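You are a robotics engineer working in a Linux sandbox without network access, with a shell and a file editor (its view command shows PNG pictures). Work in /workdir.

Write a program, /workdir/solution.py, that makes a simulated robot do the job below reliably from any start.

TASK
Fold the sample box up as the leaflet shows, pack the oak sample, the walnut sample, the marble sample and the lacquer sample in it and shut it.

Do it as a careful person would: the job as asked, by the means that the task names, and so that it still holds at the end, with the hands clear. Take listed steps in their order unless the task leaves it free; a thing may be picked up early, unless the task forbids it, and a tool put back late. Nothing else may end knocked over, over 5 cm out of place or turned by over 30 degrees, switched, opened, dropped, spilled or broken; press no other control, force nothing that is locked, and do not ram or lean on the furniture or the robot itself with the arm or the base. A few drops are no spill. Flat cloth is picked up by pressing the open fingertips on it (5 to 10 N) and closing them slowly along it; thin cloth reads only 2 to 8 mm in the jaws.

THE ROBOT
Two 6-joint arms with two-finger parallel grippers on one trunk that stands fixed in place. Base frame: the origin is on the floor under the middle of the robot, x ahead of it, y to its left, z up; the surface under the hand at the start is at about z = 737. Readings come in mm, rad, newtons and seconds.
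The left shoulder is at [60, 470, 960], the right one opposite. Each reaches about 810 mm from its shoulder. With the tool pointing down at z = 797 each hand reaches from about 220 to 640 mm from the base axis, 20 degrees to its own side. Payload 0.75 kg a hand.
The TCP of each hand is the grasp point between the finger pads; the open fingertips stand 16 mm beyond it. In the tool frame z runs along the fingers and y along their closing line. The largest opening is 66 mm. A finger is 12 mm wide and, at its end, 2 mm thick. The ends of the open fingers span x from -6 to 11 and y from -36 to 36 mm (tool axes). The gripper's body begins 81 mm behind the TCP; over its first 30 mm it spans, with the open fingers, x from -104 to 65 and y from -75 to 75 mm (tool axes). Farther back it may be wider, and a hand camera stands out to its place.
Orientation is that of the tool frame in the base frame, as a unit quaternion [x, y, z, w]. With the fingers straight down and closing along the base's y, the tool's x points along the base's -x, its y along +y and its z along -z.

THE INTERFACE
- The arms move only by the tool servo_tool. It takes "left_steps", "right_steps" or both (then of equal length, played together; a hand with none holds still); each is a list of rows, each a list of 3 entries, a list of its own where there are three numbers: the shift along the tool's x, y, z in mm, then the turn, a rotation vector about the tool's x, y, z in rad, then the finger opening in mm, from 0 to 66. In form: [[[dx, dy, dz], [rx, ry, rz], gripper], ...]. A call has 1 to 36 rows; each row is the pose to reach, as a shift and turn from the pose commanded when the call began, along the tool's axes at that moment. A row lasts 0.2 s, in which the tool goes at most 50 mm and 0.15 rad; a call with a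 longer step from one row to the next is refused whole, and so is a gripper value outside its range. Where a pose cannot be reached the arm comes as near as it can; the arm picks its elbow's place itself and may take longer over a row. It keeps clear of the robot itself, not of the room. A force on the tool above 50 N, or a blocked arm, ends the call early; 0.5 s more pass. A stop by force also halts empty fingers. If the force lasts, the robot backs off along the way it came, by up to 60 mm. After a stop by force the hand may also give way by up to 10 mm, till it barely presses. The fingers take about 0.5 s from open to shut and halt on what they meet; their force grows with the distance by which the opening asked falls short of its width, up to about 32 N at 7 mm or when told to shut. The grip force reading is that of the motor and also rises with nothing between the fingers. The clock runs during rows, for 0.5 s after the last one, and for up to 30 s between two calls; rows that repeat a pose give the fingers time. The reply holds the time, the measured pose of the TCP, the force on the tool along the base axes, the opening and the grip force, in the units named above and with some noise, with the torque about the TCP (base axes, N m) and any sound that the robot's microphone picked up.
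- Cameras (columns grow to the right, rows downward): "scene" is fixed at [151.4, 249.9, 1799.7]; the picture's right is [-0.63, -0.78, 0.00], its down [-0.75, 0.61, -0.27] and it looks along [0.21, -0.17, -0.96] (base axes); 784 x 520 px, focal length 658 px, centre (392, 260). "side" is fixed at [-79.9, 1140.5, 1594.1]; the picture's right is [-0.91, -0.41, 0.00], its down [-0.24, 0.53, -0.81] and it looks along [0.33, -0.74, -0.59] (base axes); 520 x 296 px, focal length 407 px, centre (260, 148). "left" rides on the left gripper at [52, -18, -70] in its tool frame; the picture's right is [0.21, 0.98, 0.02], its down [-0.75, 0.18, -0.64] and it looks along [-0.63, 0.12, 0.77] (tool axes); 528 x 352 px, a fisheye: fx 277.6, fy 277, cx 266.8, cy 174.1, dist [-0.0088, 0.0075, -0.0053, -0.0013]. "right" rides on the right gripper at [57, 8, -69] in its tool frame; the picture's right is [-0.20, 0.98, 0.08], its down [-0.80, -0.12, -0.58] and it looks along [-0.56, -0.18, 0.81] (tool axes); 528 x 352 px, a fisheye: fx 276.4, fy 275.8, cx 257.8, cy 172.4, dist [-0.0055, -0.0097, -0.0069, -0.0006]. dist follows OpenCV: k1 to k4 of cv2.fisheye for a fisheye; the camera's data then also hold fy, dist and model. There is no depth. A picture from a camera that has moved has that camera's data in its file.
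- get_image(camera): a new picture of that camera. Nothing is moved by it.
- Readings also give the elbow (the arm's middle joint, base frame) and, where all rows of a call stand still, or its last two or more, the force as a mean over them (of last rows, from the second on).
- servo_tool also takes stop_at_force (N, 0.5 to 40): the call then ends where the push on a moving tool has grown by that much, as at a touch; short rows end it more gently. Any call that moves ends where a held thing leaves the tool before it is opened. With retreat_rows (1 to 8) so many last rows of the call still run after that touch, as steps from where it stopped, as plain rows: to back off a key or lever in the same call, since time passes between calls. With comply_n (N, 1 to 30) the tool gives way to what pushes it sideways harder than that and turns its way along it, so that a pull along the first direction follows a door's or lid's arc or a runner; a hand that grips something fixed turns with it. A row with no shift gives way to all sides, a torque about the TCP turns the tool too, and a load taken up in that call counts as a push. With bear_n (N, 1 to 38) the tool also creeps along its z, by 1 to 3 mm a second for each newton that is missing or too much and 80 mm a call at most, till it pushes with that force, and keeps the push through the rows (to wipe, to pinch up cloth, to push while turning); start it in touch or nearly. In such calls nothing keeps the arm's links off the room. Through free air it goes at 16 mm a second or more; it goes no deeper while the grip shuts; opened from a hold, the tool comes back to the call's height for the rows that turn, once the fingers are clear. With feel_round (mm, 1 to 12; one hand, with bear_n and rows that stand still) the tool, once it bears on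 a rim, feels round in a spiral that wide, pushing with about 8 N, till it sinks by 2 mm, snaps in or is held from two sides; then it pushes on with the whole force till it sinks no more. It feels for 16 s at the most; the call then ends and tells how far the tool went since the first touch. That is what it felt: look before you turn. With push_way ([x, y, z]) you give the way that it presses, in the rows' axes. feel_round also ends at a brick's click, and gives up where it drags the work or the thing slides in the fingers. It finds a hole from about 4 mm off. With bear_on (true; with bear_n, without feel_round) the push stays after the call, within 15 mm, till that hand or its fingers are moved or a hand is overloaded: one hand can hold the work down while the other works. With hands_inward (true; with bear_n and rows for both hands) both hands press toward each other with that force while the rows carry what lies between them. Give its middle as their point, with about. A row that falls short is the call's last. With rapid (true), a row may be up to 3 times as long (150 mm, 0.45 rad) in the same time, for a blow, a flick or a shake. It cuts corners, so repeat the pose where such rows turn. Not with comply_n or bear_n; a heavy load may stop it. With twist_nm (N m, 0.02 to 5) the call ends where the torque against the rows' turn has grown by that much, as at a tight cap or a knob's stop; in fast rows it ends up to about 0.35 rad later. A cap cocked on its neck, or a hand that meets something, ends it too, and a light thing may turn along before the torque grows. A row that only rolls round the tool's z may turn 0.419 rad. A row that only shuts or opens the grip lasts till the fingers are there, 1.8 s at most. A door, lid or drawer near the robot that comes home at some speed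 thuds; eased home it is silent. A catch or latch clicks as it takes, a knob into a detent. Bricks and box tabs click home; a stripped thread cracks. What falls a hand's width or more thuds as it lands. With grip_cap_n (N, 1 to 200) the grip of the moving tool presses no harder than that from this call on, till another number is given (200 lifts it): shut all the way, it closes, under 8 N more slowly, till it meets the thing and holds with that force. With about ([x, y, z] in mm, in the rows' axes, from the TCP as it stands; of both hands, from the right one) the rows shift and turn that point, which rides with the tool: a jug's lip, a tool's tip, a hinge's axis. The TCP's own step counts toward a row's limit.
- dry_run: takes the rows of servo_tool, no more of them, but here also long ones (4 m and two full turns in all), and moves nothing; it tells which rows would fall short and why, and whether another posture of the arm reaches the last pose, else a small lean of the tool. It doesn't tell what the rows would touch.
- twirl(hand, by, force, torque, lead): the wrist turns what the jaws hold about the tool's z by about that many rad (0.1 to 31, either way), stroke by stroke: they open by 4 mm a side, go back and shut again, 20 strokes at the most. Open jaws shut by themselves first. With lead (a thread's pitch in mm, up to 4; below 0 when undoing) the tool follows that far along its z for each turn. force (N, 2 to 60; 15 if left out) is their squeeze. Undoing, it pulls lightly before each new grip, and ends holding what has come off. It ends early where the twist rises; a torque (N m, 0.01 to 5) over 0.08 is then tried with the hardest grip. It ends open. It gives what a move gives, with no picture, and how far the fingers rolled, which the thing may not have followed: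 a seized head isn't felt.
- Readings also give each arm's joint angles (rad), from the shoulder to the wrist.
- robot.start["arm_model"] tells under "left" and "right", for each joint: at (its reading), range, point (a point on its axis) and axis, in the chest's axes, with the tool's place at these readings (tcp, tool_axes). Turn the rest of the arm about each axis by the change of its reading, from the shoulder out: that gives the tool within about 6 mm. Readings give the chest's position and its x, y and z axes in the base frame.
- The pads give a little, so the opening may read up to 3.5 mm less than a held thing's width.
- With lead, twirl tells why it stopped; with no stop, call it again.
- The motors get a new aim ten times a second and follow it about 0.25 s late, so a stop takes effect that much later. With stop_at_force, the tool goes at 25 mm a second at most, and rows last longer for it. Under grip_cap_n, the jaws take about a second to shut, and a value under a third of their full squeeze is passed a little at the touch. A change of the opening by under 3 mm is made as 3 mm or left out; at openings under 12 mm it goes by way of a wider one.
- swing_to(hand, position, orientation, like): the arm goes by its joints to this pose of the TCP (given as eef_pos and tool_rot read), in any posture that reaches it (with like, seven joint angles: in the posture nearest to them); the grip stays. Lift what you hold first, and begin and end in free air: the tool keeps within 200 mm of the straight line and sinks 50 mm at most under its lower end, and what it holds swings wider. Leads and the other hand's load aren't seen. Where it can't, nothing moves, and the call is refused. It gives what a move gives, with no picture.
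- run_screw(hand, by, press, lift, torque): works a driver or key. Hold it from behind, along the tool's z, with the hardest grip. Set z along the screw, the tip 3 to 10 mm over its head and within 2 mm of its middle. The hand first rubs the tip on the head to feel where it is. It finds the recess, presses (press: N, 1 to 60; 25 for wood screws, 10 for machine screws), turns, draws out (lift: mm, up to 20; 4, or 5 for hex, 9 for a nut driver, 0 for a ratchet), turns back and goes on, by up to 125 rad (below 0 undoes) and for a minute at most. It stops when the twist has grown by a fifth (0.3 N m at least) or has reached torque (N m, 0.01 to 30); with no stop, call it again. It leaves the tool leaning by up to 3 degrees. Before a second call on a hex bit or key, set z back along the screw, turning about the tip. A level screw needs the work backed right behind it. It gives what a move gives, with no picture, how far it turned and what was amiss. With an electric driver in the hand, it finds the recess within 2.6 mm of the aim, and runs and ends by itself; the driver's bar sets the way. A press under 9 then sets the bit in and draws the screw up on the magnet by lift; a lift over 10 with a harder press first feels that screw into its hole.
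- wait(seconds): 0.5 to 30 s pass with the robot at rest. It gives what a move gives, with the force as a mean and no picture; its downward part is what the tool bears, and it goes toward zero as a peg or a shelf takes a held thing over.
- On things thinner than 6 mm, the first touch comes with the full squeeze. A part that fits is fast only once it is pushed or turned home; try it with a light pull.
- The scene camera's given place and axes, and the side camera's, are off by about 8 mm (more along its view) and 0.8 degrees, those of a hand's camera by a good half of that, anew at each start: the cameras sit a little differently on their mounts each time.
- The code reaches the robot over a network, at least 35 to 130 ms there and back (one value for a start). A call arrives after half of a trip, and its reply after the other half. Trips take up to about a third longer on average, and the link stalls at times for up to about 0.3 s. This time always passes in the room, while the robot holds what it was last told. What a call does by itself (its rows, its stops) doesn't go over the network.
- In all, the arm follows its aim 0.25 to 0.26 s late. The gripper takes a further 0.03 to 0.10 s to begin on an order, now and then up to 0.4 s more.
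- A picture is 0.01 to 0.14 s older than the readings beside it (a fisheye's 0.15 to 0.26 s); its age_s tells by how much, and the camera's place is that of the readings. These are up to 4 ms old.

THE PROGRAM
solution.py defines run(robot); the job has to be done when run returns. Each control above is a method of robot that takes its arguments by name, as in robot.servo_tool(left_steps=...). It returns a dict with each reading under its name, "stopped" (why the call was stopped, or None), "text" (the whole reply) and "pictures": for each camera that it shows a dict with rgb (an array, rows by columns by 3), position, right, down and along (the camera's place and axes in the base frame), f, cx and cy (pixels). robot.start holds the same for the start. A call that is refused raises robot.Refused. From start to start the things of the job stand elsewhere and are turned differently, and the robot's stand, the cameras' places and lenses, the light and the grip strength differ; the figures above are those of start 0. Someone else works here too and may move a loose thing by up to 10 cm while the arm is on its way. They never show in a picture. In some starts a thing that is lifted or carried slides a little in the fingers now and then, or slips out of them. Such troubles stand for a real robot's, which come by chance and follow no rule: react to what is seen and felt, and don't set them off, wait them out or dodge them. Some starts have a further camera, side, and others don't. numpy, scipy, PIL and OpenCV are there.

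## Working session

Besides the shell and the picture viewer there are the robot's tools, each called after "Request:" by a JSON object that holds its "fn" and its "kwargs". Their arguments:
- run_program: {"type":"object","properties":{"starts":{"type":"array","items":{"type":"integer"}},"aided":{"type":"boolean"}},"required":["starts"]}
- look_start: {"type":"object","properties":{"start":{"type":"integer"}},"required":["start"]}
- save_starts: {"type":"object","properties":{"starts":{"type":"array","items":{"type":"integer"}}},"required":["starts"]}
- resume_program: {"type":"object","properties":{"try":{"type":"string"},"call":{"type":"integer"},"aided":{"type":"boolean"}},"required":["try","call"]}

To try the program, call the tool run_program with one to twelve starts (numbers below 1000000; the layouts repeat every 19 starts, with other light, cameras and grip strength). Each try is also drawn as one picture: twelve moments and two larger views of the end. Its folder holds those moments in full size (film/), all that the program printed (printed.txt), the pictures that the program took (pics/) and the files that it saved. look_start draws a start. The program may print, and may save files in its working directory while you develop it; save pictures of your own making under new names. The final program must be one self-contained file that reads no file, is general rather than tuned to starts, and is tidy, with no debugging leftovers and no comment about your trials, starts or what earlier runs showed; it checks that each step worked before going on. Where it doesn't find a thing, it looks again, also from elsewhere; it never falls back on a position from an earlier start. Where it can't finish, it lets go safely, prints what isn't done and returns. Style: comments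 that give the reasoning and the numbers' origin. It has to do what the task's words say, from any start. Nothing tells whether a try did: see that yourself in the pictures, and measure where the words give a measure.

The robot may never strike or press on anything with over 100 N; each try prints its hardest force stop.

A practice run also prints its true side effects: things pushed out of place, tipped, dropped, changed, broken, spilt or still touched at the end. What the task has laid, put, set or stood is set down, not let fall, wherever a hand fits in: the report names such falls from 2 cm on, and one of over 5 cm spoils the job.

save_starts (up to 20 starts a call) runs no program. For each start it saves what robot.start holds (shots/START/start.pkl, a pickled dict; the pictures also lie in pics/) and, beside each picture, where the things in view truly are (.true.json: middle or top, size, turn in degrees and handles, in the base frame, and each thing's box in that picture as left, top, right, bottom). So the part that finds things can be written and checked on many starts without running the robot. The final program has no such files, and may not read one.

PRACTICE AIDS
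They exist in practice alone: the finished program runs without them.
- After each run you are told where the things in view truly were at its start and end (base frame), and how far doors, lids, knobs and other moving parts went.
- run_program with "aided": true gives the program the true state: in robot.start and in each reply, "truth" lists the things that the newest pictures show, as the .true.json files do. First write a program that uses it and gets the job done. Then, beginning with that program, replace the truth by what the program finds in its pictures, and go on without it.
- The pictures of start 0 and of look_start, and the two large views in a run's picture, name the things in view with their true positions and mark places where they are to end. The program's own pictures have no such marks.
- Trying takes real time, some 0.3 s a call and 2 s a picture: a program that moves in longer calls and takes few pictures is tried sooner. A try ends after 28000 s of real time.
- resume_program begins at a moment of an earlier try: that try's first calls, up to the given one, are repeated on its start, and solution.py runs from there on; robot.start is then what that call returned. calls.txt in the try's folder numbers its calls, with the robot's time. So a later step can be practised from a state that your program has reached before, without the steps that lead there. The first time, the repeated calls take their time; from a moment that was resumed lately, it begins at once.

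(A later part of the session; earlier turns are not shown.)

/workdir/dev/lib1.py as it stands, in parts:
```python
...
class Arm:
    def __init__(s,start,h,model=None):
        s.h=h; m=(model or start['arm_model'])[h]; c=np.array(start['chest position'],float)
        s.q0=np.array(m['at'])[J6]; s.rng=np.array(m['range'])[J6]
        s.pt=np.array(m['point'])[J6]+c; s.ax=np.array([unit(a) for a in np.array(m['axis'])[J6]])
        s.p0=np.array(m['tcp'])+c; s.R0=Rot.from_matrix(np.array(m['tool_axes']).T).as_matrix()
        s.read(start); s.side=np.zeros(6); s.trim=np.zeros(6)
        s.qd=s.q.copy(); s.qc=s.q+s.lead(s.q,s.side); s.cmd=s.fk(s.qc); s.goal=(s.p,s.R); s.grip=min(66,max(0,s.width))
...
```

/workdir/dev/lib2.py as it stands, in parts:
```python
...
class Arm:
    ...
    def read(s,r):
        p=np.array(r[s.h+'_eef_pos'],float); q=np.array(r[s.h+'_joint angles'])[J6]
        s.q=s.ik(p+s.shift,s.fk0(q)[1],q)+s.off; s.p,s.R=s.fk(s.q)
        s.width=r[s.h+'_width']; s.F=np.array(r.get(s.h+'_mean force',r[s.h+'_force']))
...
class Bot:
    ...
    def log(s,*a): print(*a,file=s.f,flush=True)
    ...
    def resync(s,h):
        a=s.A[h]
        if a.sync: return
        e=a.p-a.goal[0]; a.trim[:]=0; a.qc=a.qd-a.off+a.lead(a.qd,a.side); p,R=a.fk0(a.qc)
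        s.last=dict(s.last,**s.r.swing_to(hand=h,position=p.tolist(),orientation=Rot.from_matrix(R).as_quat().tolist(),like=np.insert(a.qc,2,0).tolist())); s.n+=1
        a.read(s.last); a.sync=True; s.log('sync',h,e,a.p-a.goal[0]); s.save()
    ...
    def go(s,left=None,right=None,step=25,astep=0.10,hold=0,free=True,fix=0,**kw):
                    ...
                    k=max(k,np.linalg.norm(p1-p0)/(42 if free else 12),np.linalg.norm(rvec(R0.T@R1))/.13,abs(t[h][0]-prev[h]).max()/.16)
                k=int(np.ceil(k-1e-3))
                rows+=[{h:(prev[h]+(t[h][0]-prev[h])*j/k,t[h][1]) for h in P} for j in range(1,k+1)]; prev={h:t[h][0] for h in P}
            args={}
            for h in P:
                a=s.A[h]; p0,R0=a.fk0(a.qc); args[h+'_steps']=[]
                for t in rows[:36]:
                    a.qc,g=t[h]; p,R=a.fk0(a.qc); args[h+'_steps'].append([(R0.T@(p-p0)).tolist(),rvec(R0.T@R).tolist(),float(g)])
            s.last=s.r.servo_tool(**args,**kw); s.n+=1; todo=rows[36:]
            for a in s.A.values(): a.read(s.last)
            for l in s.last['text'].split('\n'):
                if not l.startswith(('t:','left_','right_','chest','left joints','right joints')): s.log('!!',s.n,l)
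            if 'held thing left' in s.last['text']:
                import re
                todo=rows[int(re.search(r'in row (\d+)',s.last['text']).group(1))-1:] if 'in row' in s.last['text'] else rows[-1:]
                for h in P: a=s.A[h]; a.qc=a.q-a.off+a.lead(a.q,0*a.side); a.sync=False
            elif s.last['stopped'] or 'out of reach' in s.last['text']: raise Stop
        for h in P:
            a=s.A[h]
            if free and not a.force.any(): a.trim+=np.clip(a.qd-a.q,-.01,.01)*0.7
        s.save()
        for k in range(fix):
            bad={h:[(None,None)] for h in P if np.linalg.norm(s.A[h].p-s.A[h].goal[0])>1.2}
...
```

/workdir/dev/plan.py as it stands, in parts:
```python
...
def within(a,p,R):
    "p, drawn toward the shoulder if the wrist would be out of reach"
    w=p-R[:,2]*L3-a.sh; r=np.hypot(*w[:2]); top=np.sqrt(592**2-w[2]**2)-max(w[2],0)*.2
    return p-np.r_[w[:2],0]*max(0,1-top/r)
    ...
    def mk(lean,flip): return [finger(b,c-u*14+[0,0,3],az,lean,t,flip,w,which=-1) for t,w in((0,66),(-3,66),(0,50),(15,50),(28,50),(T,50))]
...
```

View /workdir/tmp/s.png

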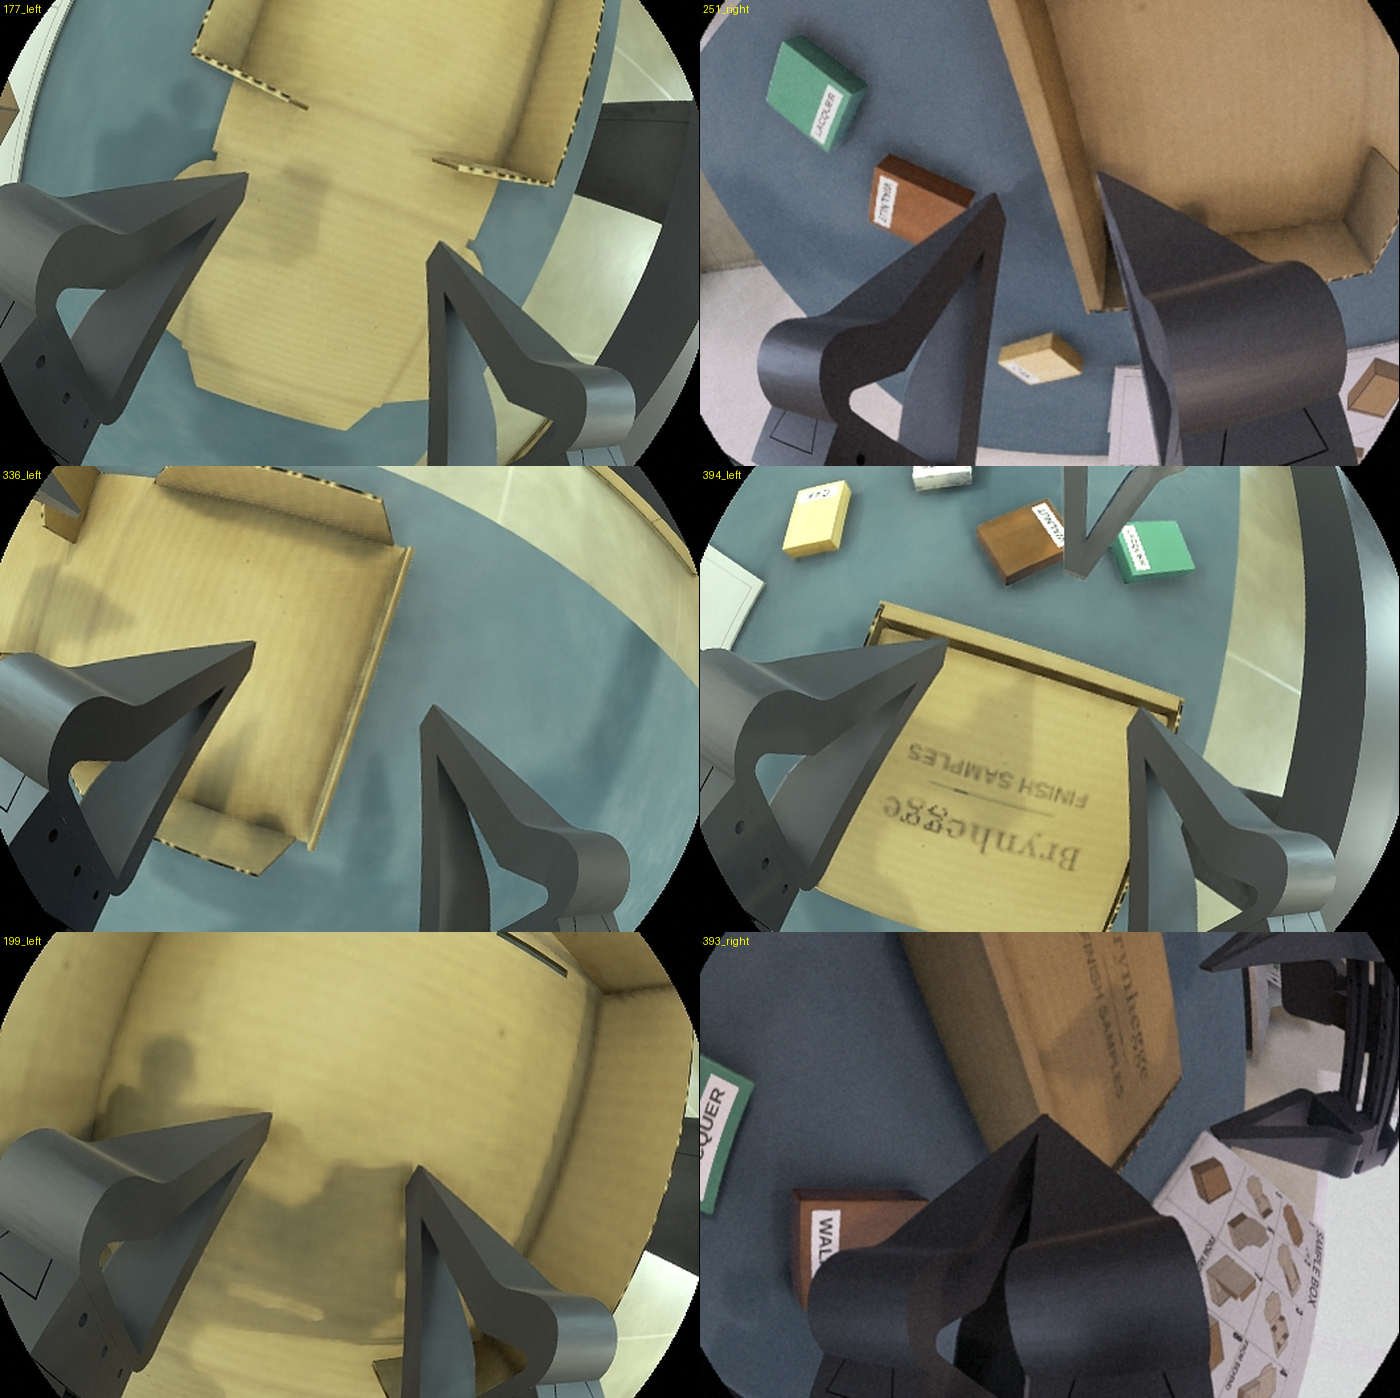

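```bash
cd /workdir && for r in 030 035 042 043; do echo == $r; grep -hE '^(shut|tilt|open|hold|plan|ready|80|to |back)' runs/${r}_*/log.txt | sed -E 's/ F\[[^]]*\]//g; s/ (LBE|RBE|LFE|RFE)=-?[0-9]+//g' | cut -c1-130 | head -42; done
```

```text
== 030
plan left (0, 1) margin 26.8 [ 0.566  0.986  0.907  0.     1.249 -1.18 ]
== 035
plan right (0, -1) margin 19.8 [0.792 0.73  1.543 0.    0.869 0.844]
shut d12 #151 r[-2.2,-132.1,2.5] w56 box 1,-1,2 y-3 t0
tilt #153 r[0.3,-129.2,3.1] w54 box 3,2,2 y-3 t0 IW=17 LS=80 RS=80 WT=20
open #154 r[1.5,-126.1,8.4] w66 box 4,5,2 y-3 t0 IW=4 WT=6
plan left (25, -1) margin 48.0 [0.741 0.772 1.536 0.587 0.63  1.815]
hold #158 l[-2.0,26.2,2.6] w50 box 1,-1,2 y-3 t0 IW=4 LS=80 RS=80 WT=6
plan right (0, -20, -1) margin -20.3 [0.672 0.619 1.776 0.498 0.566 0.325]
to -170,39 #161 r[-1.2,-173.0,36.1] w66 box 0,0,2 y-3 t0 FW=12 IW=12 LS=80 RS=80 WT=16
to -99,84 #162 r[-1.0,-99.0,84.6] w66 box 0,0,2 y-3 t0 FW=57 IW=17 LS=80 RS=80 WT=38
to -59,82 #163 r[-0.8,-57.3,83.1] w66 box 0,0,2 y-3 t0 FW=89 IW=14 LS=79 RS=80 WT=33
back #164 r[-0.3,-159.4,114.9] w66 box 1,0,2 y-3 t0 FW=42 IW=7 LS=79 RS=80 WT=18
plan right (0, -1) margin 16.5 [0.661 0.491 1.779 0.301 0.721 0.502]
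to -144,67,50 #167 r[2.6,-143.2,69.6] w51 box 0,0,2 y-3 t0 FW=43 IW=9 LS=79 RS=80 WT=22
to -119,81,50 #168 r[2.1,-117.8,81.4] w51 box 0,0,2 y-3 t0 FW=59 IW=9 LS=79 RS=80 WT=22
to -86,83,50 #169 r[2.1,-84.3,84.5] w51 box 0,0,2 y-3 t0 FW=79 IW=10 LS=79 RS=80 WT=26
to -58,70,50 #170 r[2.1,-56.4,72.8] w51 box 0,0,2 y-3 t0 FW=92 IW=16 LS=79 RS=80 WT=39
to -48,53,50 #171 r[2.4,-49.1,59.9] w50 box 0,0,2 y-3 t0 FW=93 IW=36 LS=80 RS=80 WT=43
to -50,43,40 #173 r[3.1,-48.7,55.1] w39 box -0,1,2 y-3 t0 FW=93 IW=47 LS=81 RS=81 WT=41
to -53,35,37 #174 r[3.7,-49.0,53.0] w36 box 1,1,2 y-3 t0 FW=92 IW=56 LS=82 RS=82 WT=36
to -57,29,32 #176 r[3.6,-50.2,50.9] w35 box 1,1,2 y-3 t0 FW=92 IW=69 LS=82 RS=82 WT=28
to -63,24,26 #177 r[4.2,-52.6,49.0] w32 box 1,1,2 y-3 t0 FW=92 IW=86 LS=82 RS=83 WT=18
to -70,21,19 #178 r[4.4,-57.0,47.3] w28 box 1,1,2 y-3 t0 FW=91 IW=102 LS=83 RS=83 WT=8
open #180 r[6.6,-57.5,45.6] w40 box 2,2,2 y-3 t0 FW=86 IW=89 LS=85 RS=85 WT=27
== 042
plan left (-10, 1) margin 25.4 [ 0.59   0.939  1.121 -0.162  1.177 -0.963]
shut d8 #213 l[81.2,239.6,2.5] w44 box -0,1,2 y-3 t0 FW=89 IW=92 WT=87
tilt #215 l[84.1,243.3,3.4] w0 box 1,3,2 y-2 t0 FW=89 IW=92 RLW=15 WT=87
open #216 l[79.5,238.7,10.9] w66 box -9,-1,2 y-2 t0 FW=89 IW=92 RLW=15 WT=87
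shut d8 #221 l[82.8,242.1,2.8] w43 box 2,0,2 y-2 t0 FW=89 IW=92 RLW=15 WT=87
tilt #223 l[80.3,242.7,3.9] w36 box 0,-1,2 y-1 t0 FW=89 IW=92 RLW=57 WT=87
open #224 l[75.7,239.1,9.7] w66 box -5,-3,2 y0 t0 FW=89 IW=92 RLW=30 WT=87
plan left (0, -1) margin 6.7 [ 0.898  0.448  2.133  0.     0.561 -0.673]
shut d8 #229 l[-80.4,235.7,1.9] w46 box 0,0,2 y0 t0 FW=89 IW=92 WT=87
tilt #231 l[-79.5,235.1,3.3] w42 box 1,-1,2 y0 t0 FW=89 IW=92 LLW=52 WT=87
open #232 l[-74.3,235.4,7.7] w66 box 8,-2,2 y0 t0 FW=89 IW=92 LLW=27 WT=87
plan left (0, 1) margin 37.4 [0.524 0.516 1.987 0.    0.638 0.524]
shut d8 #239 l[-1.5,289.9,2.4] w48 box 0,0,2 y0 t0 FW=89 IW=92 LLW=27 RLW=30 RS=89 WT=87
tilt #241 l[-0.9,289.8,3.5] w43 box 0,0,2 y0 t0 FW=89 IW=92 LF=54 LLW=27 RLW=30 RS=89 WT=87
open #242 l[0.3,285.0,7.2] w66 box 1,-5,2 y0 t0 FW=89 IW=92 LF=29 LLW=27 RLW=30 RS=89 WT=87
plan right (-42, 1) margin 15.1 [0.935 1.096 0.984 0.8   0.587 1.932]
hold #247 r[-0.3,163.3,3.9] w66 box 1,0,2 y0 t0 IW=92 LF=29 LLW=27 LS=89 RLW=30 RS=89
plan left (0, 20, -1) margin 24.7 [0.424 0.824 1.37  0.457 0.975 1.754]
ready #250 l[131.3,228.8,8.3] w60 box 0,1,2 y0 t0 IW=92 LF=29 LLW=27 LS=89 RLW=30 RS=89
80 #251 l[89.8,233.0,24.2] w61 box 0,2,2 y0 t0 IW=92 LF=29 LLW=27 LS=89 RLW=80 RS=89
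to 100 #252 l[82.0,235.5,24.7] w62 box 0,3,2 y1 t0 IW=92 LF=29 LLW=27 LS=89 RLW=90 RS=89
to 115 #253 l[77.8,236.1,24.5] w62 box 0,4,2 y1 t0 IW=92 LF=29 LLW=27 LS=89 RLW=98 RS=89
to 130 #254 l[73.4,236.6,23.9] w62 box 0,4,2 y1 t0 IW=92 LF=29 LLW=27 LS=89 RLW=108 RS=89
to 140 #255 l[71.4,236.4,23.0] w62 box 0,4,2 y1 t0 IW=92 LF=29 LLW=27 LS=89 RLW=114 RS=89
to 150 #256 l[67.4,236.2,20.4] w61 box 0,4,2 y1 t0 IW=92 LF=29 LLW=27 LS=89 RLW=126 RS=89
to 154 #257 l[65.3,235.8,18.8] w61 box 0,4,2 y1 t0 IW=92 LF=29 LLW=27 LS=89 RLW=134 RS=89
back #259 l[101.9,230.8,63.0] w60 box 0,4,2 y1 t0 IW=92 LF=29 LLW=27 LS=89 RLW=83 RS=89
plan left (-20, 0, 1) margin 8.8 [ 0.918  0.389  2.227 -0.257  0.456  2.733]
ready #261 l[-130.3,255.2,5.6] w60 box 0,0,2 y1 t0 IW=92 LF=29 LLW=27 LS=89 RLW=83 RS=89
80 #262 l[-95.7,254.4,25.8] w61 box -1,0,2 y1 t0 IW=92 LF=29 LLW=77 LS=89 RLW=83 RS=89
to 100 #263 l[-86.2,253.5,28.5] w61 box -0,-1,2 y1 t0 IW=92 L=1 LF=29 LLW=90 LS=89 RLW=83 RS=89
to 115 #264 l[-80.9,254.0,27.1] w62 box 1,-1,2 y0 t0 IW=92 LF=29 LLW=96 LS=89 RLW=83 RS=89
to 130 #265 l[-72.2,253.8,24.8] w61 box 1,-1,2 y0 t0 IW=92 LF=29 LLW=116 LS=89 RLW=83 RS=89
to 140 #266 l[-66.0,253.6,21.2] w61 box 1,-1,2 y0 t0 IW=92 LF=29 LLW=132 LS=89 RLW=83 RS=89
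to 150 #267 l[-62.6,253.8,17.9] w61 box 1,-1,2 y0 t0 IW=92 LF=29 LLW=142 LS=89 RLW=83 RS=89
to 154 #268 l[-61.4,253.7,16.1] w61 box 1,-1,2 y0 t0 IW=92 LF=29 LLW=148 LS=89 RLW=83 RS=89
back #270 l[-101.4,252.7,60.3] w60 box 1,-1,2 y0 t0 IW=92 LF=28 LLW=89 LS=89 RLW=83 RS=89
plan left (0, -30, 1) margin 16.6 [0.374 0.755 1.58  0.313 1.277 0.173]
ready #273 l[-5.7,340.9,8.3] w60 box 0,0,2 y0 t0 IW=92 LF=28 LLW=89 LS=89 RLW=83 RS=89
80 #274 l[-4.2,303.1,31.9] w61 box 0,0,2 y0 t0 IW=92 L=1 LF=79 LLW=89 LS=89 RLW=83 RS=89
to 100 #275 l[-3.9,294.1,31.9] w61 box 0,0,2 y0 t0 IW=92 L=1 LF=96 LLW=89 LS=89 RLW=83 RS=89
to 115 #276 l[-3.9,289.4,29.3] w61 box 0,0,2 y0 t0 IW=92 LF=107 LLW=89 LS=89 RLW=83 RS=89
== 043
plan right (-42, 1) margin 48.0 [0.553 0.547 1.942 1.278 0.637 1.052]
hold #287 r[-1.0,-79.9,52.5] w66 box 1,1,2 y0 t0 FW=90 IW=92 LF=94 LLW=89 LS=89 RLW=83 RS=89 WT=87
plan left (0, 1) margin 25.7 [ 0.586  0.527  1.909 -0.044  0.725  0.619]
open #295 l[-0.3,276.1,92.3] w66 box 0,1,2 y0 t0 FW=90 IW=92 L=7 LF=82 LLW=89 LS=89 RLW=83 RS=89 WT=87
to 40 #297 l[-0.2,219.9,116.5] w66 box 0,1,2 y0 t0 FW=89 IW=92 L=7 LF=82 LLW=89 LS=89 RLW=83 RS=89 WT=87
to 60 #298 l[0.5,169.3,163.7] w66 box 0,1,2 y0 t0 FW=89 IW=92 L=7 LLW=89 LS=89 RLW=83 RS=89 WT=87
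to 80 #299 l[-0.6,109.0,191.4] w66 box 0,1,2 y0 t0 FW=89 IW=92 L=7 LS=89 RS=89 WT=87
to 100 #300 l[0.3,40.3,197.2] w66 box 0,1,2 y0 t0 FW=89 IW=92 L=7 LS=89 RS=89 WT=87
plan left (55, 30, -1) margin 40.2 [0.323 0.369 2.108 1.381 0.913 0.832]
to 70 #304 l[0.6,160.3,170.3] w66 box 0,0,2 y0 t0 FW=89 IW=92 L=7 LF=82 LLW=89 LS=89 RLW=83 RS=89 WT=87
to 90 #305 l[1.1,102.3,184.8] w66 box 0,0,2 y0 t0 FW=89 IW=92 L=7 LS=89 RS=89 WT=87
to 110 #306 l[0.8,45.9,182.3] w66 box 0,0,2 y0 t0 FW=89 IW=92 L=7 LS=89 RS=89 WT=87
to 130 #307 l[1.0,2.8,159.4] w66 box 0,0,2 y0 t0 FW=89 IW=92 L=7 LS=89 RS=89 WT=87
to 150 #308 l[1.0,-28.2,123.0] w66 box 0,0,2 y0 t0 FW=89 IW=92 L=7 LS=89 RS=89 WT=87
to 160 #313 l[0.7,-37.2,101.6] w66 box 0,0,2 y0 t0 FW=89 IW=92 L=7 LS=89 RS=89 WT=87
to 168 #314 l[1.2,-42.9,84.1] w66 box 0,0,2 y0 t0 FW=89 IW=92 L=7 LS=89 RS=89 WT=87
to 172 #315 l[0.7,-46.9,74.3] w66 box 0,0,2 y0 t0 FW=89 IW=92 L=7 LS=89 RS=89 WT=87
to 176 #316 l[0.4,-53.9,65.6] w66 box 0,0,2 y0 t0 FW=89 IW=92 L=7 LS=89 RS=89 WT=87
to 180 #317 l[1.3,-54.7,56.3] w66 box 0,0,2 y0 t0 FW=89 IW=92 L=7 LS=89 RS=89 WT=87
```

```bash
mkdir -p /workdir/src && cd /workdir
cat > src/a_core.py <<'E'
"""Fold the sample box, pack the four samples in it and shut it.

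The blank lies loose and its creases spring back, so it is first slid to where both
arms reach it: one hand holds it down while the other bends a panel past its place.
The hand cameras are calibrated on the flat blank, and after every step a hinged
model of the blank is fitted to their pictures to see what the step achieved.

Lengths are in mm, forces in N, joint angles in rad and all other angles in degrees.
The box frame has its origin on the table under the middle of the box's floor, with
y toward the lid and z up.
"""
import itertools
import re
from collections import namedtuple

import cv2
import numpy as np
from scipy import ndimage
from scipy.spatial.distance import cdist
from scipy.spatial.transform import Rotation


class Setback(Exception):
    """A step did not go as planned; it may be tried again after a new look."""


class GiveUp(Exception):
    """The job cannot be finished."""


# ---------------------------------------------------------------- geometry

UP = np.array([0.0, 0.0, 1.0])

# A pose of a hand: the point midway between its fingertips, its axes, its opening.
Pose = namedtuple("Pose", "p R width")


def vec(*values):
    return np.array(values, float)


def norm(v):
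    return np.linalg.norm(v, axis=-1)


def cos_sin(angle):
    return vec(np.cos(np.radians(angle)), np.sin(np.radians(angle)))


def bearing(v):
    return np.degrees(np.arctan2(v[1], v[0]))


def wrap(angle):
    return (angle + 180) % 360 - 180


def about(axis, radians):
    """Rotation about the coordinate axis 0, 1 or 2."""
    j, k = (axis + 1) % 3, (axis + 2) % 3
    R = np.eye(3)
    R[j, j] = R[k, k] = np.cos(radians)
    R[k, j] = np.sin(radians)
    R[j, k] = -R[k, j]
    return R


def rot_x(angle):
    return about(0, np.radians(angle))


def rot_y(angle):
    return about(1, np.radians(angle))


def rot_z(angle):
    return about(2, np.radians(angle))


def from_rotvec(v):
    return cv2.Rodrigues(np.asarray(v, float))[0]


def to_rotvec(R):
    return Rotation.from_matrix(R).as_rotvec()


def tipped(toward, angle):
    """Rotation that tips the vertical over by `angle` toward a bearing."""
    return rot_z(toward) @ rot_y(angle) @ rot_z(-toward)


def hand_axes(closing, lean=0, tilt=0, flip=1):
    """Axes of a hand that points down and closes along the bearing `closing`.

    `tilt` tips the hand's body away from that bearing, `lean` tips it sideways
    (both fingertips stay level), and `flip` = -1 turns it half round.
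    """
    down = np.array([[0, flip, 0], [flip, 0, 0], [0, 0, -1.0]])
    return rot_z(closing) @ rot_y(-tilt) @ rot_x(-lean) @ down


def shifted(pose, shift):
    return pose._replace(p=pose.p + shift)


def opened(pose, width):
    return pose._replace(width=width)


def between(start, poses, step, turn):
    """The poses with others filled in, at most `step` mm and `turn` rad apart."""
    filled = []
    for end in poses:
        swing = to_rotvec(start.R.T @ end.R)
        count = int(np.ceil(max(norm(end.p - start.p) / step, norm(swing) / turn, 1)))
        for part in np.arange(1, count + 1) / count:
            filled.append(Pose(start.p + (end.p - start.p) * part,
                               start.R @ from_rotvec(swing * part), end.width))
        start = end
    return filled


# ---------------------------------------------------------------- one arm

# Link lengths, the kink of the upper arm and the joint ranges, from the arm model.
UPPER_ARM, FOREARM, WRIST_TO_TIP, KINK = 305.85, 300.0, 215.7, 0.19595
JOINT_LOW = vec(-3.054, -1.815, 0.035, -3.054, -1.8326, -3.054)
JOINT_HIGH = vec(3.054, 1.2217, 3.107, 3.054, 2.199, 3.054)
TCP_TO_TIP, OPEN = 16.0, 66.0
# How the soft joints lag their command, identified from commands and readings:
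# stiffness (N m/rad), sag per N m of gravity, and the dead band of friction (rad).
STIFFNESS = vec(200, 300, 400, 75, 100, 30)
SAG = vec(0, -0.0028, -0.0018, -0.0135, -0.0026, 0)
DEAD_BAND = vec(0.0022, 0.0077, 0.0072, 0.0005, 0.003, 0.0007)
DEAD_BAND_PER_LOAD = vec(0, 0.0015, 0, 0, 0, 0)
# Balls that cover the hand, measured in pictures of it: tool x, tool y (a finger's
# from its pad), height above the fingertips, radius.
FINGER_BALLS = [(0, 2, 5, 6), (0, 5, 20, 12), (0, 10, 45, 19), (0, 12, 75, 26)]
BODY_BALLS = ([(0, y, 107, 27) for y in (-54, -20, 20, 54)]
              + [(0, 0, height, 40) for height in (145, 185, 216)]
              + [(58, 0, 97, 25), (-55, 0, 135, 33), (-80, 0, 135, 33)])


class Arm:
    """Kinematics of one arm, and what has to be commanded to get it somewhere.

    `q` are true joint angles: the readings plus the calibrated `offset`.
    """

    def __init__(self, name, reply):
        self.name = name
        self.side = 1 if name == "left" else -1
        self.signs = vec(-self.side, 1, 1, -self.side, 1, -self.side)
        self.shoulder = vec(60, 470 * self.side, reply["chest position"][2])
        # Calibration: joint offsets, shift of the shoulder, error of the camera mount.
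        self.offset, self.shift, self.mount = np.zeros(6), np.zeros(3), np.zeros(6)
        self.push = np.zeros(3)  # force that the fingertips are to exert
        self.read(reply)
        self.start_over(min(self.width, OPEN))

    def read(self, reply):
        # The position is read more finely than the joints, so it refines them.
        q = np.delete(reply[self.name + "_joint angles"], 2)
        R = self.forward(q)[1]
        tip = reply[self.name + "_eef_pos"] + R[:, 2] * TCP_TO_TIP + self.shift
        self.reading = self.inverse(tip, R, q)
        self.width = reply[self.name + "_width"]

    @property
    def q(self):
        return self.reading + self.offset

    @property
    def pose(self):
        return Pose(*self.forward(self.q), self.width)

    def stopped(self):
        """After a stop the robot commands the place where the arm is, sag included."""
        self.command = self.reading + self.lead(self.q, 0)
        self.command_known = False

    def start_over(self, width):
        """Take the place where the arm is as its goal."""
        self.stopped()
        self.goal_q, self.goal = self.q, opened(self.pose, width)
        self.heading, self.trim = np.zeros(6), np.zeros(6)

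    def chain(self, q):
        """Shoulder, elbow, wrist, the tool's axes and the six joint axes."""
        a = q * self.signs
        waist = about(2, a[0])
        fore = waist @ about(1, a[1] + a[2] - np.pi / 2)
        rolled = fore @ about(0, a[3])
        R = (rolled @ about(1, a[4]) @ about(0, a[5]))[:, ::-1] * [-1, 1, 1]
        shoulder = self.shoulder + self.shift
        elbow = shoulder + waist @ about(1, a[1] + KINK)[:, 2] * UPPER_ARM
        axes = vec(waist[:, 2], waist[:, 1], waist[:, 1], fore[:, 0], rolled[:, 1], R[:, 2])
        return shoulder, elbow, elbow + fore[:, 0] * FOREARM, R, axes * self.signs[:, None]

    def forward(self, q):
        wrist, R = self.chain(q)[2:4]
        return wrist + R[:, 2] * WRIST_TO_TIP, R

    def inverse(self, p, R, near):
        """Joint angles for a pose: of the two wrist postures, the one nearer `near`."""
        wrist = p - R[:, 2] * WRIST_TO_TIP - self.shoulder - self.shift
        a, b = UPPER_ARM, FOREARM
        span = np.clip(norm(wrist), 20, a + b - 1e-3)
        upper = (np.arctan2(norm(wrist[:2]), wrist[2])
                 - np.arccos((a * a + span * span - b * b) / (2 * a * span)))
        bend = np.pi - np.arccos((a * a + b * b - span * span) / (2 * a * b))
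        waist = np.arctan2(wrist[1], wrist[0])
        fore = about(2, waist) @ about(1, upper + bend - np.pi / 2)
        M = fore.T @ (R * [-1, 1, 1])[:, ::-1]
        postures = []
        for k in (1, -1):
            q = self.signs * vec(waist, upper - KINK, bend + KINK,
                                 np.arctan2(k * M[1, 0], -k * M[2, 0]),
                                 k * np.arccos(np.clip(M[0, 0], -1, 1)),
                                 np.arctan2(k * M[0, 1], k * M[0, 2]))
            postures.append(near + (q - near + np.pi) % (2 * np.pi) - np.pi)
        return min(postures, key=lambda q: abs(q - near).sum())

    def posture(self, pose):
        """Joint angles for a pose, with the forearm not rolled much past a quarter turn."""
        q = self.inverse(pose.p, pose.R, vec(0.8, 0.8, 1, 0, 0.3, 0))
        other = q * [1, 1, 1, 1, -1, 1] - np.sign(q) * [0, 0, 0, np.pi, 0, np.pi]
        return min(q, other, key=lambda q: abs(q[3]) + 0.66 * (q[4] < 0))

    def lead(self, q, heading):
        """How far the command must lie ahead of q, for joints going by `heading`."""
        shoulder, elbow, wrist, R, axes = self.chain(q)
        pivots = vec(shoulder, shoulder, elbow, wrist, wrist, wrist)
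        load = np.zeros(6)
        for mass, middle, carriers in ((0.8, 0.3 * shoulder + 0.7 * elbow, 2),
                                       (0.85, 0.3 * elbow + 0.7 * wrist, 3),
                                       (0.9, wrist + R[:, 2] * 90, 5)):
            lever = middle - pivots
            torque = (axes[:, 1] * lever[:, 0] - axes[:, 0] * lever[:, 1]) * mass * 9.81e-3
            load[:carriers] += torque[:carriers]
        return load * SAG + heading * (DEAD_BAND + abs(load) * DEAD_BAND_PER_LOAD)

    def command_for(self, q):
        """The command that brings the joints to q while the tips exert `push`."""
        shoulder, elbow, wrist, R, axes = self.chain(q)
        levers = (wrist + R[:, 2] * WRIST_TO_TIP
                  - vec(shoulder, shoulder, elbow, wrist, wrist, wrist))
        give = np.cross(axes, levers) @ self.push / 1000 / STIFFNESS
        return q - self.offset + self.lead(q, self.heading) + self.trim + give

    def tcp(self, command):
        """The TCP's pose for a command, as the robot itself reckons it."""
        p, R = self.forward(command)
        return p - self.shift - R[:, 2] * TCP_TO_TIP, R

    def balls(self, q, width):
        """Rows of x, y, z, radius that cover the hand and the forearm."""
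        _, elbow, wrist, R, _ = self.chain(q)
        hand = vec(*[(x, k * (width / 2 + y), height, radius)
                     for x, y, height, radius in FINGER_BALLS for k in (1, -1)], *BODY_BALLS)
        hand[:, 2] = WRIST_TO_TIP - hand[:, 2]
        hand[:, :3] = wrist + hand[:, :3] @ R.T
        forearm = np.full((6, 4), 40.0)
        forearm[:, :3] = wrist + np.outer(np.arange(1, 7) / 6, elbow - wrist)
        return np.vstack([hand, forearm])

    def drawn_in(self, pose):
        """The pose, drawn toward the shoulder if the wrist would be out of reach."""
        wrist = pose.p - pose.R[:, 2] * WRIST_TO_TIP - self.shoulder
        reach = np.sqrt(592 ** 2 - wrist[2] ** 2) - 0.15 * max(wrist[2], 0)
        return shifted(pose, -wrist * [1, 1, 0] * max(0, 1 - reach / norm(wrist[:2])))


def gap(balls, others):
    """The least distance between two sets of balls."""
    if not len(others):
        return np.inf
    return (cdist(balls[:, :3], others[:, :3]) - balls[:, 3:] - others[:, 3]).min()


# ---------------------------------------------------------------- moving both arms

# The platform that carries the arms overhangs the table: front edge, underside, top.
PLATFORM_X, PLATFORM_LOW, PLATFORM_HIGH = 192.0, 773.0, 833.0

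# A checked way for one arm. `margin` is the room to spare, in mm or their like.
Way = namedtuple("Way", "arm option poses q balls margin cost")


class Rig:
    """Plans and sends the motions of the two arms."""

    def __init__(self, robot):
        self.robot = robot
        self.left, self.right = self.arms = [Arm(name, robot.start) for name in ("left", "right")]
        self.obstacles = np.zeros((0, 4))  # balls round what stands on the table
        self.clicks = 0

    def other(self, arm):
        return self.right if arm is self.left else self.left

    def call(self, control, **arguments):
        try:
            reply = getattr(self.robot, control)(**arguments)
        except self.robot.Refused as refusal:
            raise Setback(f"{control} was refused: {refusal}") from None
        for arm in self.arms:
            arm.read(reply)
        self.clicks += reply["text"].count("click")
        DEV.reply(control, reply)  # DEV
        return reply

    def wait(self, seconds):
        self.call("wait", seconds=seconds)

    def move(self, arm, poses, step=25, turn=0.1, dwell=0, touching=False, **options):
        """Go through the poses in straight lines, then stay for `dwell` rows.

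        In free air, what the arm falls short by is trimmed off its next commands.
        """
        poses = between(arm.goal, poses, step, turn)
        free = not (touching or arm.push.any())
        q, moved_from, rows = arm.goal_q, (arm.q if free else arm.goal_q.copy()), []
        for pose in poses + poses[-1:] * dwell:
            q = arm.inverse(pose.p, pose.R, q)
            if (np.any(q - arm.offset < JOINT_LOW + 0.02) or np.any(q - arm.offset > JOINT_HIGH - 0.02)
                    or norm(arm.forward(q)[0] - pose.p) > 1):
                raise Setback(f"the {arm.name} arm does not reach {pose.p.round()}")
            moving = abs(q - moved_from) > 0.0015
            arm.heading[moving] = np.sign(q - moved_from)[moving]
            moved_from[moving] = q[moving]
            rows.append((arm.command_for(q), float(np.clip(pose.width, 0, OPEN))))
        arm.goal_q, arm.goal = q, poses[-1]
        self.send(arm, rows, 42 if free else 12, options)
        if free:
            arm.trim += 0.7 * np.clip(q - arm.q, -0.01, 0.01)

    def send(self, arm, rows, longest, options):
        """Send joint commands as servo rows, each within the limits for a row."""
        while rows:
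            split, last = [], arm.command
            for command, width in rows:
                (p0, R0), (p1, R1) = arm.tcp(last), arm.tcp(command)
                count = int(np.ceil(max(norm(p1 - p0) / longest, norm(to_rotvec(R0.T @ R1)) / 0.135,
                                        abs(command - last).max() / 0.16, 1) - 1e-3))
                split += [(last + (command - last) * k / count, width) for k in range(1, count + 1)]
                last = command
            p0, R0 = arm.tcp(arm.command)
            steps = []
            for command, width in split[:36]:
                p, R = arm.tcp(command)
                steps.append([(R0.T @ (p - p0)).tolist(), to_rotvec(R0.T @ R).tolist(), width])
            reply = self.call("servo_tool", **{arm.name + "_steps": steps}, **options)
            arm.command, rows = command, split[36:]
            if "held thing left" in reply["text"]:
                # Card that slides in the jaws ends a call too; callers check the opening.
                arm.stopped()
                row = re.search(r"in row (\d+)", reply["text"])
                rows = split[(int(row.group(1)) if row else len(steps)) - 1:]
            elif reply["stopped"] or "out of reach" in reply["text"]:
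                arm.start_over(width)
                raise Setback(f"the {arm.name} arm was stopped: {reply['stopped'] or 'out of reach'}")

    def settle(self, arm):
        """In free air, close in on the goal until it is met to about a millimetre."""
        for _ in range(3):
            if norm(arm.pose.p - arm.goal.p) > 1.2:
                self.move(arm, [arm.goal])

    def pin_command(self, arm):
        """Rows count from the last command, which only swing_to sets outright."""
        if not arm.command_known:
            arm.trim[:] = 0
            command = arm.command_for(arm.goal_q)
            p, R = arm.tcp(command)
            self.call("swing_to", hand=arm.name, position=p.tolist(),
                      orientation=Rotation.from_matrix(R).as_quat().tolist(),
                      like=np.insert(command, 2, 0).tolist())
            arm.command, arm.command_known = command, True

    def room(self, balls):
        """Distance of balls from the platform and the obstacles."""
        x, _, z, radius = balls.T
        beyond = np.maximum([x - PLATFORM_X, np.maximum(z - PLATFORM_HIGH, PLATFORM_LOW - z)], 0)
        return min((np.hypot(*beyond) - radius).min(), gap(balls, self.obstacles))

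    def ways(self, arm, make, options, cost=lambda *option: 0):
        """The options for which the arm can go through the poses `make(*option)`."""
        found = []
        for option in options:
            poses = make(*option)
            q = first = arm.posture(poses[0])
            margin, balls = np.inf, []
            for pose in poses:
                last, q = q, arm.inverse(pose.p, pose.R, q)
                # Keep off the joints' ends, the stretched elbow and the straight wrist.
                margin = min(margin, 200 * (min(*(q - JOINT_LOW), *(JOINT_HIGH - q)) - 0.05),
                             200 * (q[2] - 0.4), 200 * (abs(q[4]) - 0.15),
                             40 * (1.2 - abs(q[3] - last[3])))
                if margin < 0:
                    break
                balls.append(arm.balls(q, pose.width))
            else:
                balls = np.vstack(balls)
                # The balls are about 10 mm larger than what they cover.
                margin = min(margin, self.room(balls) + 10)
                if margin > 0:
                    found.append(Way(arm, option, poses, first, balls, margin, cost(*option)))
        return found

    def clearance(self, way):
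        """The way's margin, with the other arm where it now is."""
        other = self.other(way.arm)
        return min(way.margin, gap(way.balls, other.balls(other.q, other.width)) + 10)

    @staticmethod
    def merit(way, margin):
        """Room counts up to 25 mm; beyond, what is cheap and needs little turning wins."""
        return min(margin, 25) - way.cost - 0.5 * abs(way.q - way.arm.goal_q)[3:].sum()

    def best(self, ways, purpose):
        if not ways:
            raise Setback(f"no hand reaches to {purpose}")
        way = max(ways, key=lambda way: self.merit(way, self.clearance(way)))
        DEV.log("plan", purpose, way.arm.name, way.option, round(way.margin), round(self.clearance(way)))  # DEV
        return way

    def travel(self, arm, pose, near, avoid):
        """Go to a pose by the joints, as directly as the things to `avoid` allow."""
        other = self.other(arm)
        avoid = np.vstack([avoid, other.balls(other.q, other.width)])
        end = arm.inverse(pose.p, pose.R, near)
        lowest = min(arm.goal.p[2], pose.p[2])

        def raised(pose, q, rise, aside):
            pose = arm.drawn_in(shifted(pose, vec(0, aside * arm.side, rise)))
            return arm.inverse(pose.p, pose.R, q)

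        routes = []
        for rise, aside in ((0, 0), (50, 0), (120, 0), (50, 100), (150, 150)):
            knots = [arm.goal_q, end]
            if rise:
                knots[1:1] = [raised(arm.goal, arm.goal_q, rise, aside), raised(pose, end, rise, aside)]
            route = np.vstack([np.linspace(a, b, int(abs(b - a).max() / 0.09) + 2)[1:]
                               for a, b in zip(knots, knots[1:])])
            poses = [Pose(*arm.forward(q), pose.width) for q in route]
            balls = np.vstack([arm.balls(q, max(pose.width, arm.width)) for q in route])
            dip = lowest - min(step.p[2] for step in poses)
            routes.append((min(self.room(balls), gap(balls, avoid), 25 - dip, 15) - 0.02 * rise, poses))
            if routes[-1][0] > 11:
                break
        room, poses = max(routes, key=lambda route: route[0])
        if room < 5: DEV.log("tight travel", arm.name, [round(r[0]) for r in routes])  # DEV
        if room < -15:
            raise Setback(f"the {arm.name} arm finds no free way")
        self.move(arm, poses, step=40, turn=0.13, dwell=1)
E
python3 - <<'E'
import re
exec(open('/workdir/src/a_core.py').read())
import pickle
s=pickle.load(open('/workdir/shots/4/start.pkl','rb'))
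g={}; exec(open('/workdir/dev/lib2.py').read()+open('/workdir/dev/plan.py').read(),g)
for h in('left','right'):
    a=Arm(h,s); b=g['Arm'](s,h); print(a.q-b.q,a.command-b.qc,a.tcp(a.reading)[0],s[h+'_eef_pos'])
print(hand_axes(30,10,20,-1)-g['grip_R'](30,10,20,-1))
E
tail -12 runs/049_start4/calls.txt
```

```text
[0. 0. 0. 0. 0. 0.] [0. 0. 0. 0. 0. 0.] [ 288.5   32.7 1038.6] [288.5, 32.7, 1038.6]
[ 0. -0.  0.  0. -0.  0.] [ 0. -0.  0. -0. -0.  0.] [ 358.1 -214.6 1055.6] [358.1, -214.6, 1055.6]
[[0. 0. 0.]
 [0. 0. 0.]
 [0. 0. 0.]]
325 911.6 s servo_tool
326 911.7 s get_image
327 916.4 s servo_tool
328 918.6 s servo_tool
329 919.8 s servo_tool
330 935.4 s wait
331 938.0 s servo_tool
332 968.6 s wait
333 999.2 s wait
334 999.3 s get_image
335 999.4 s get_image
336 999.5 s get_image
```

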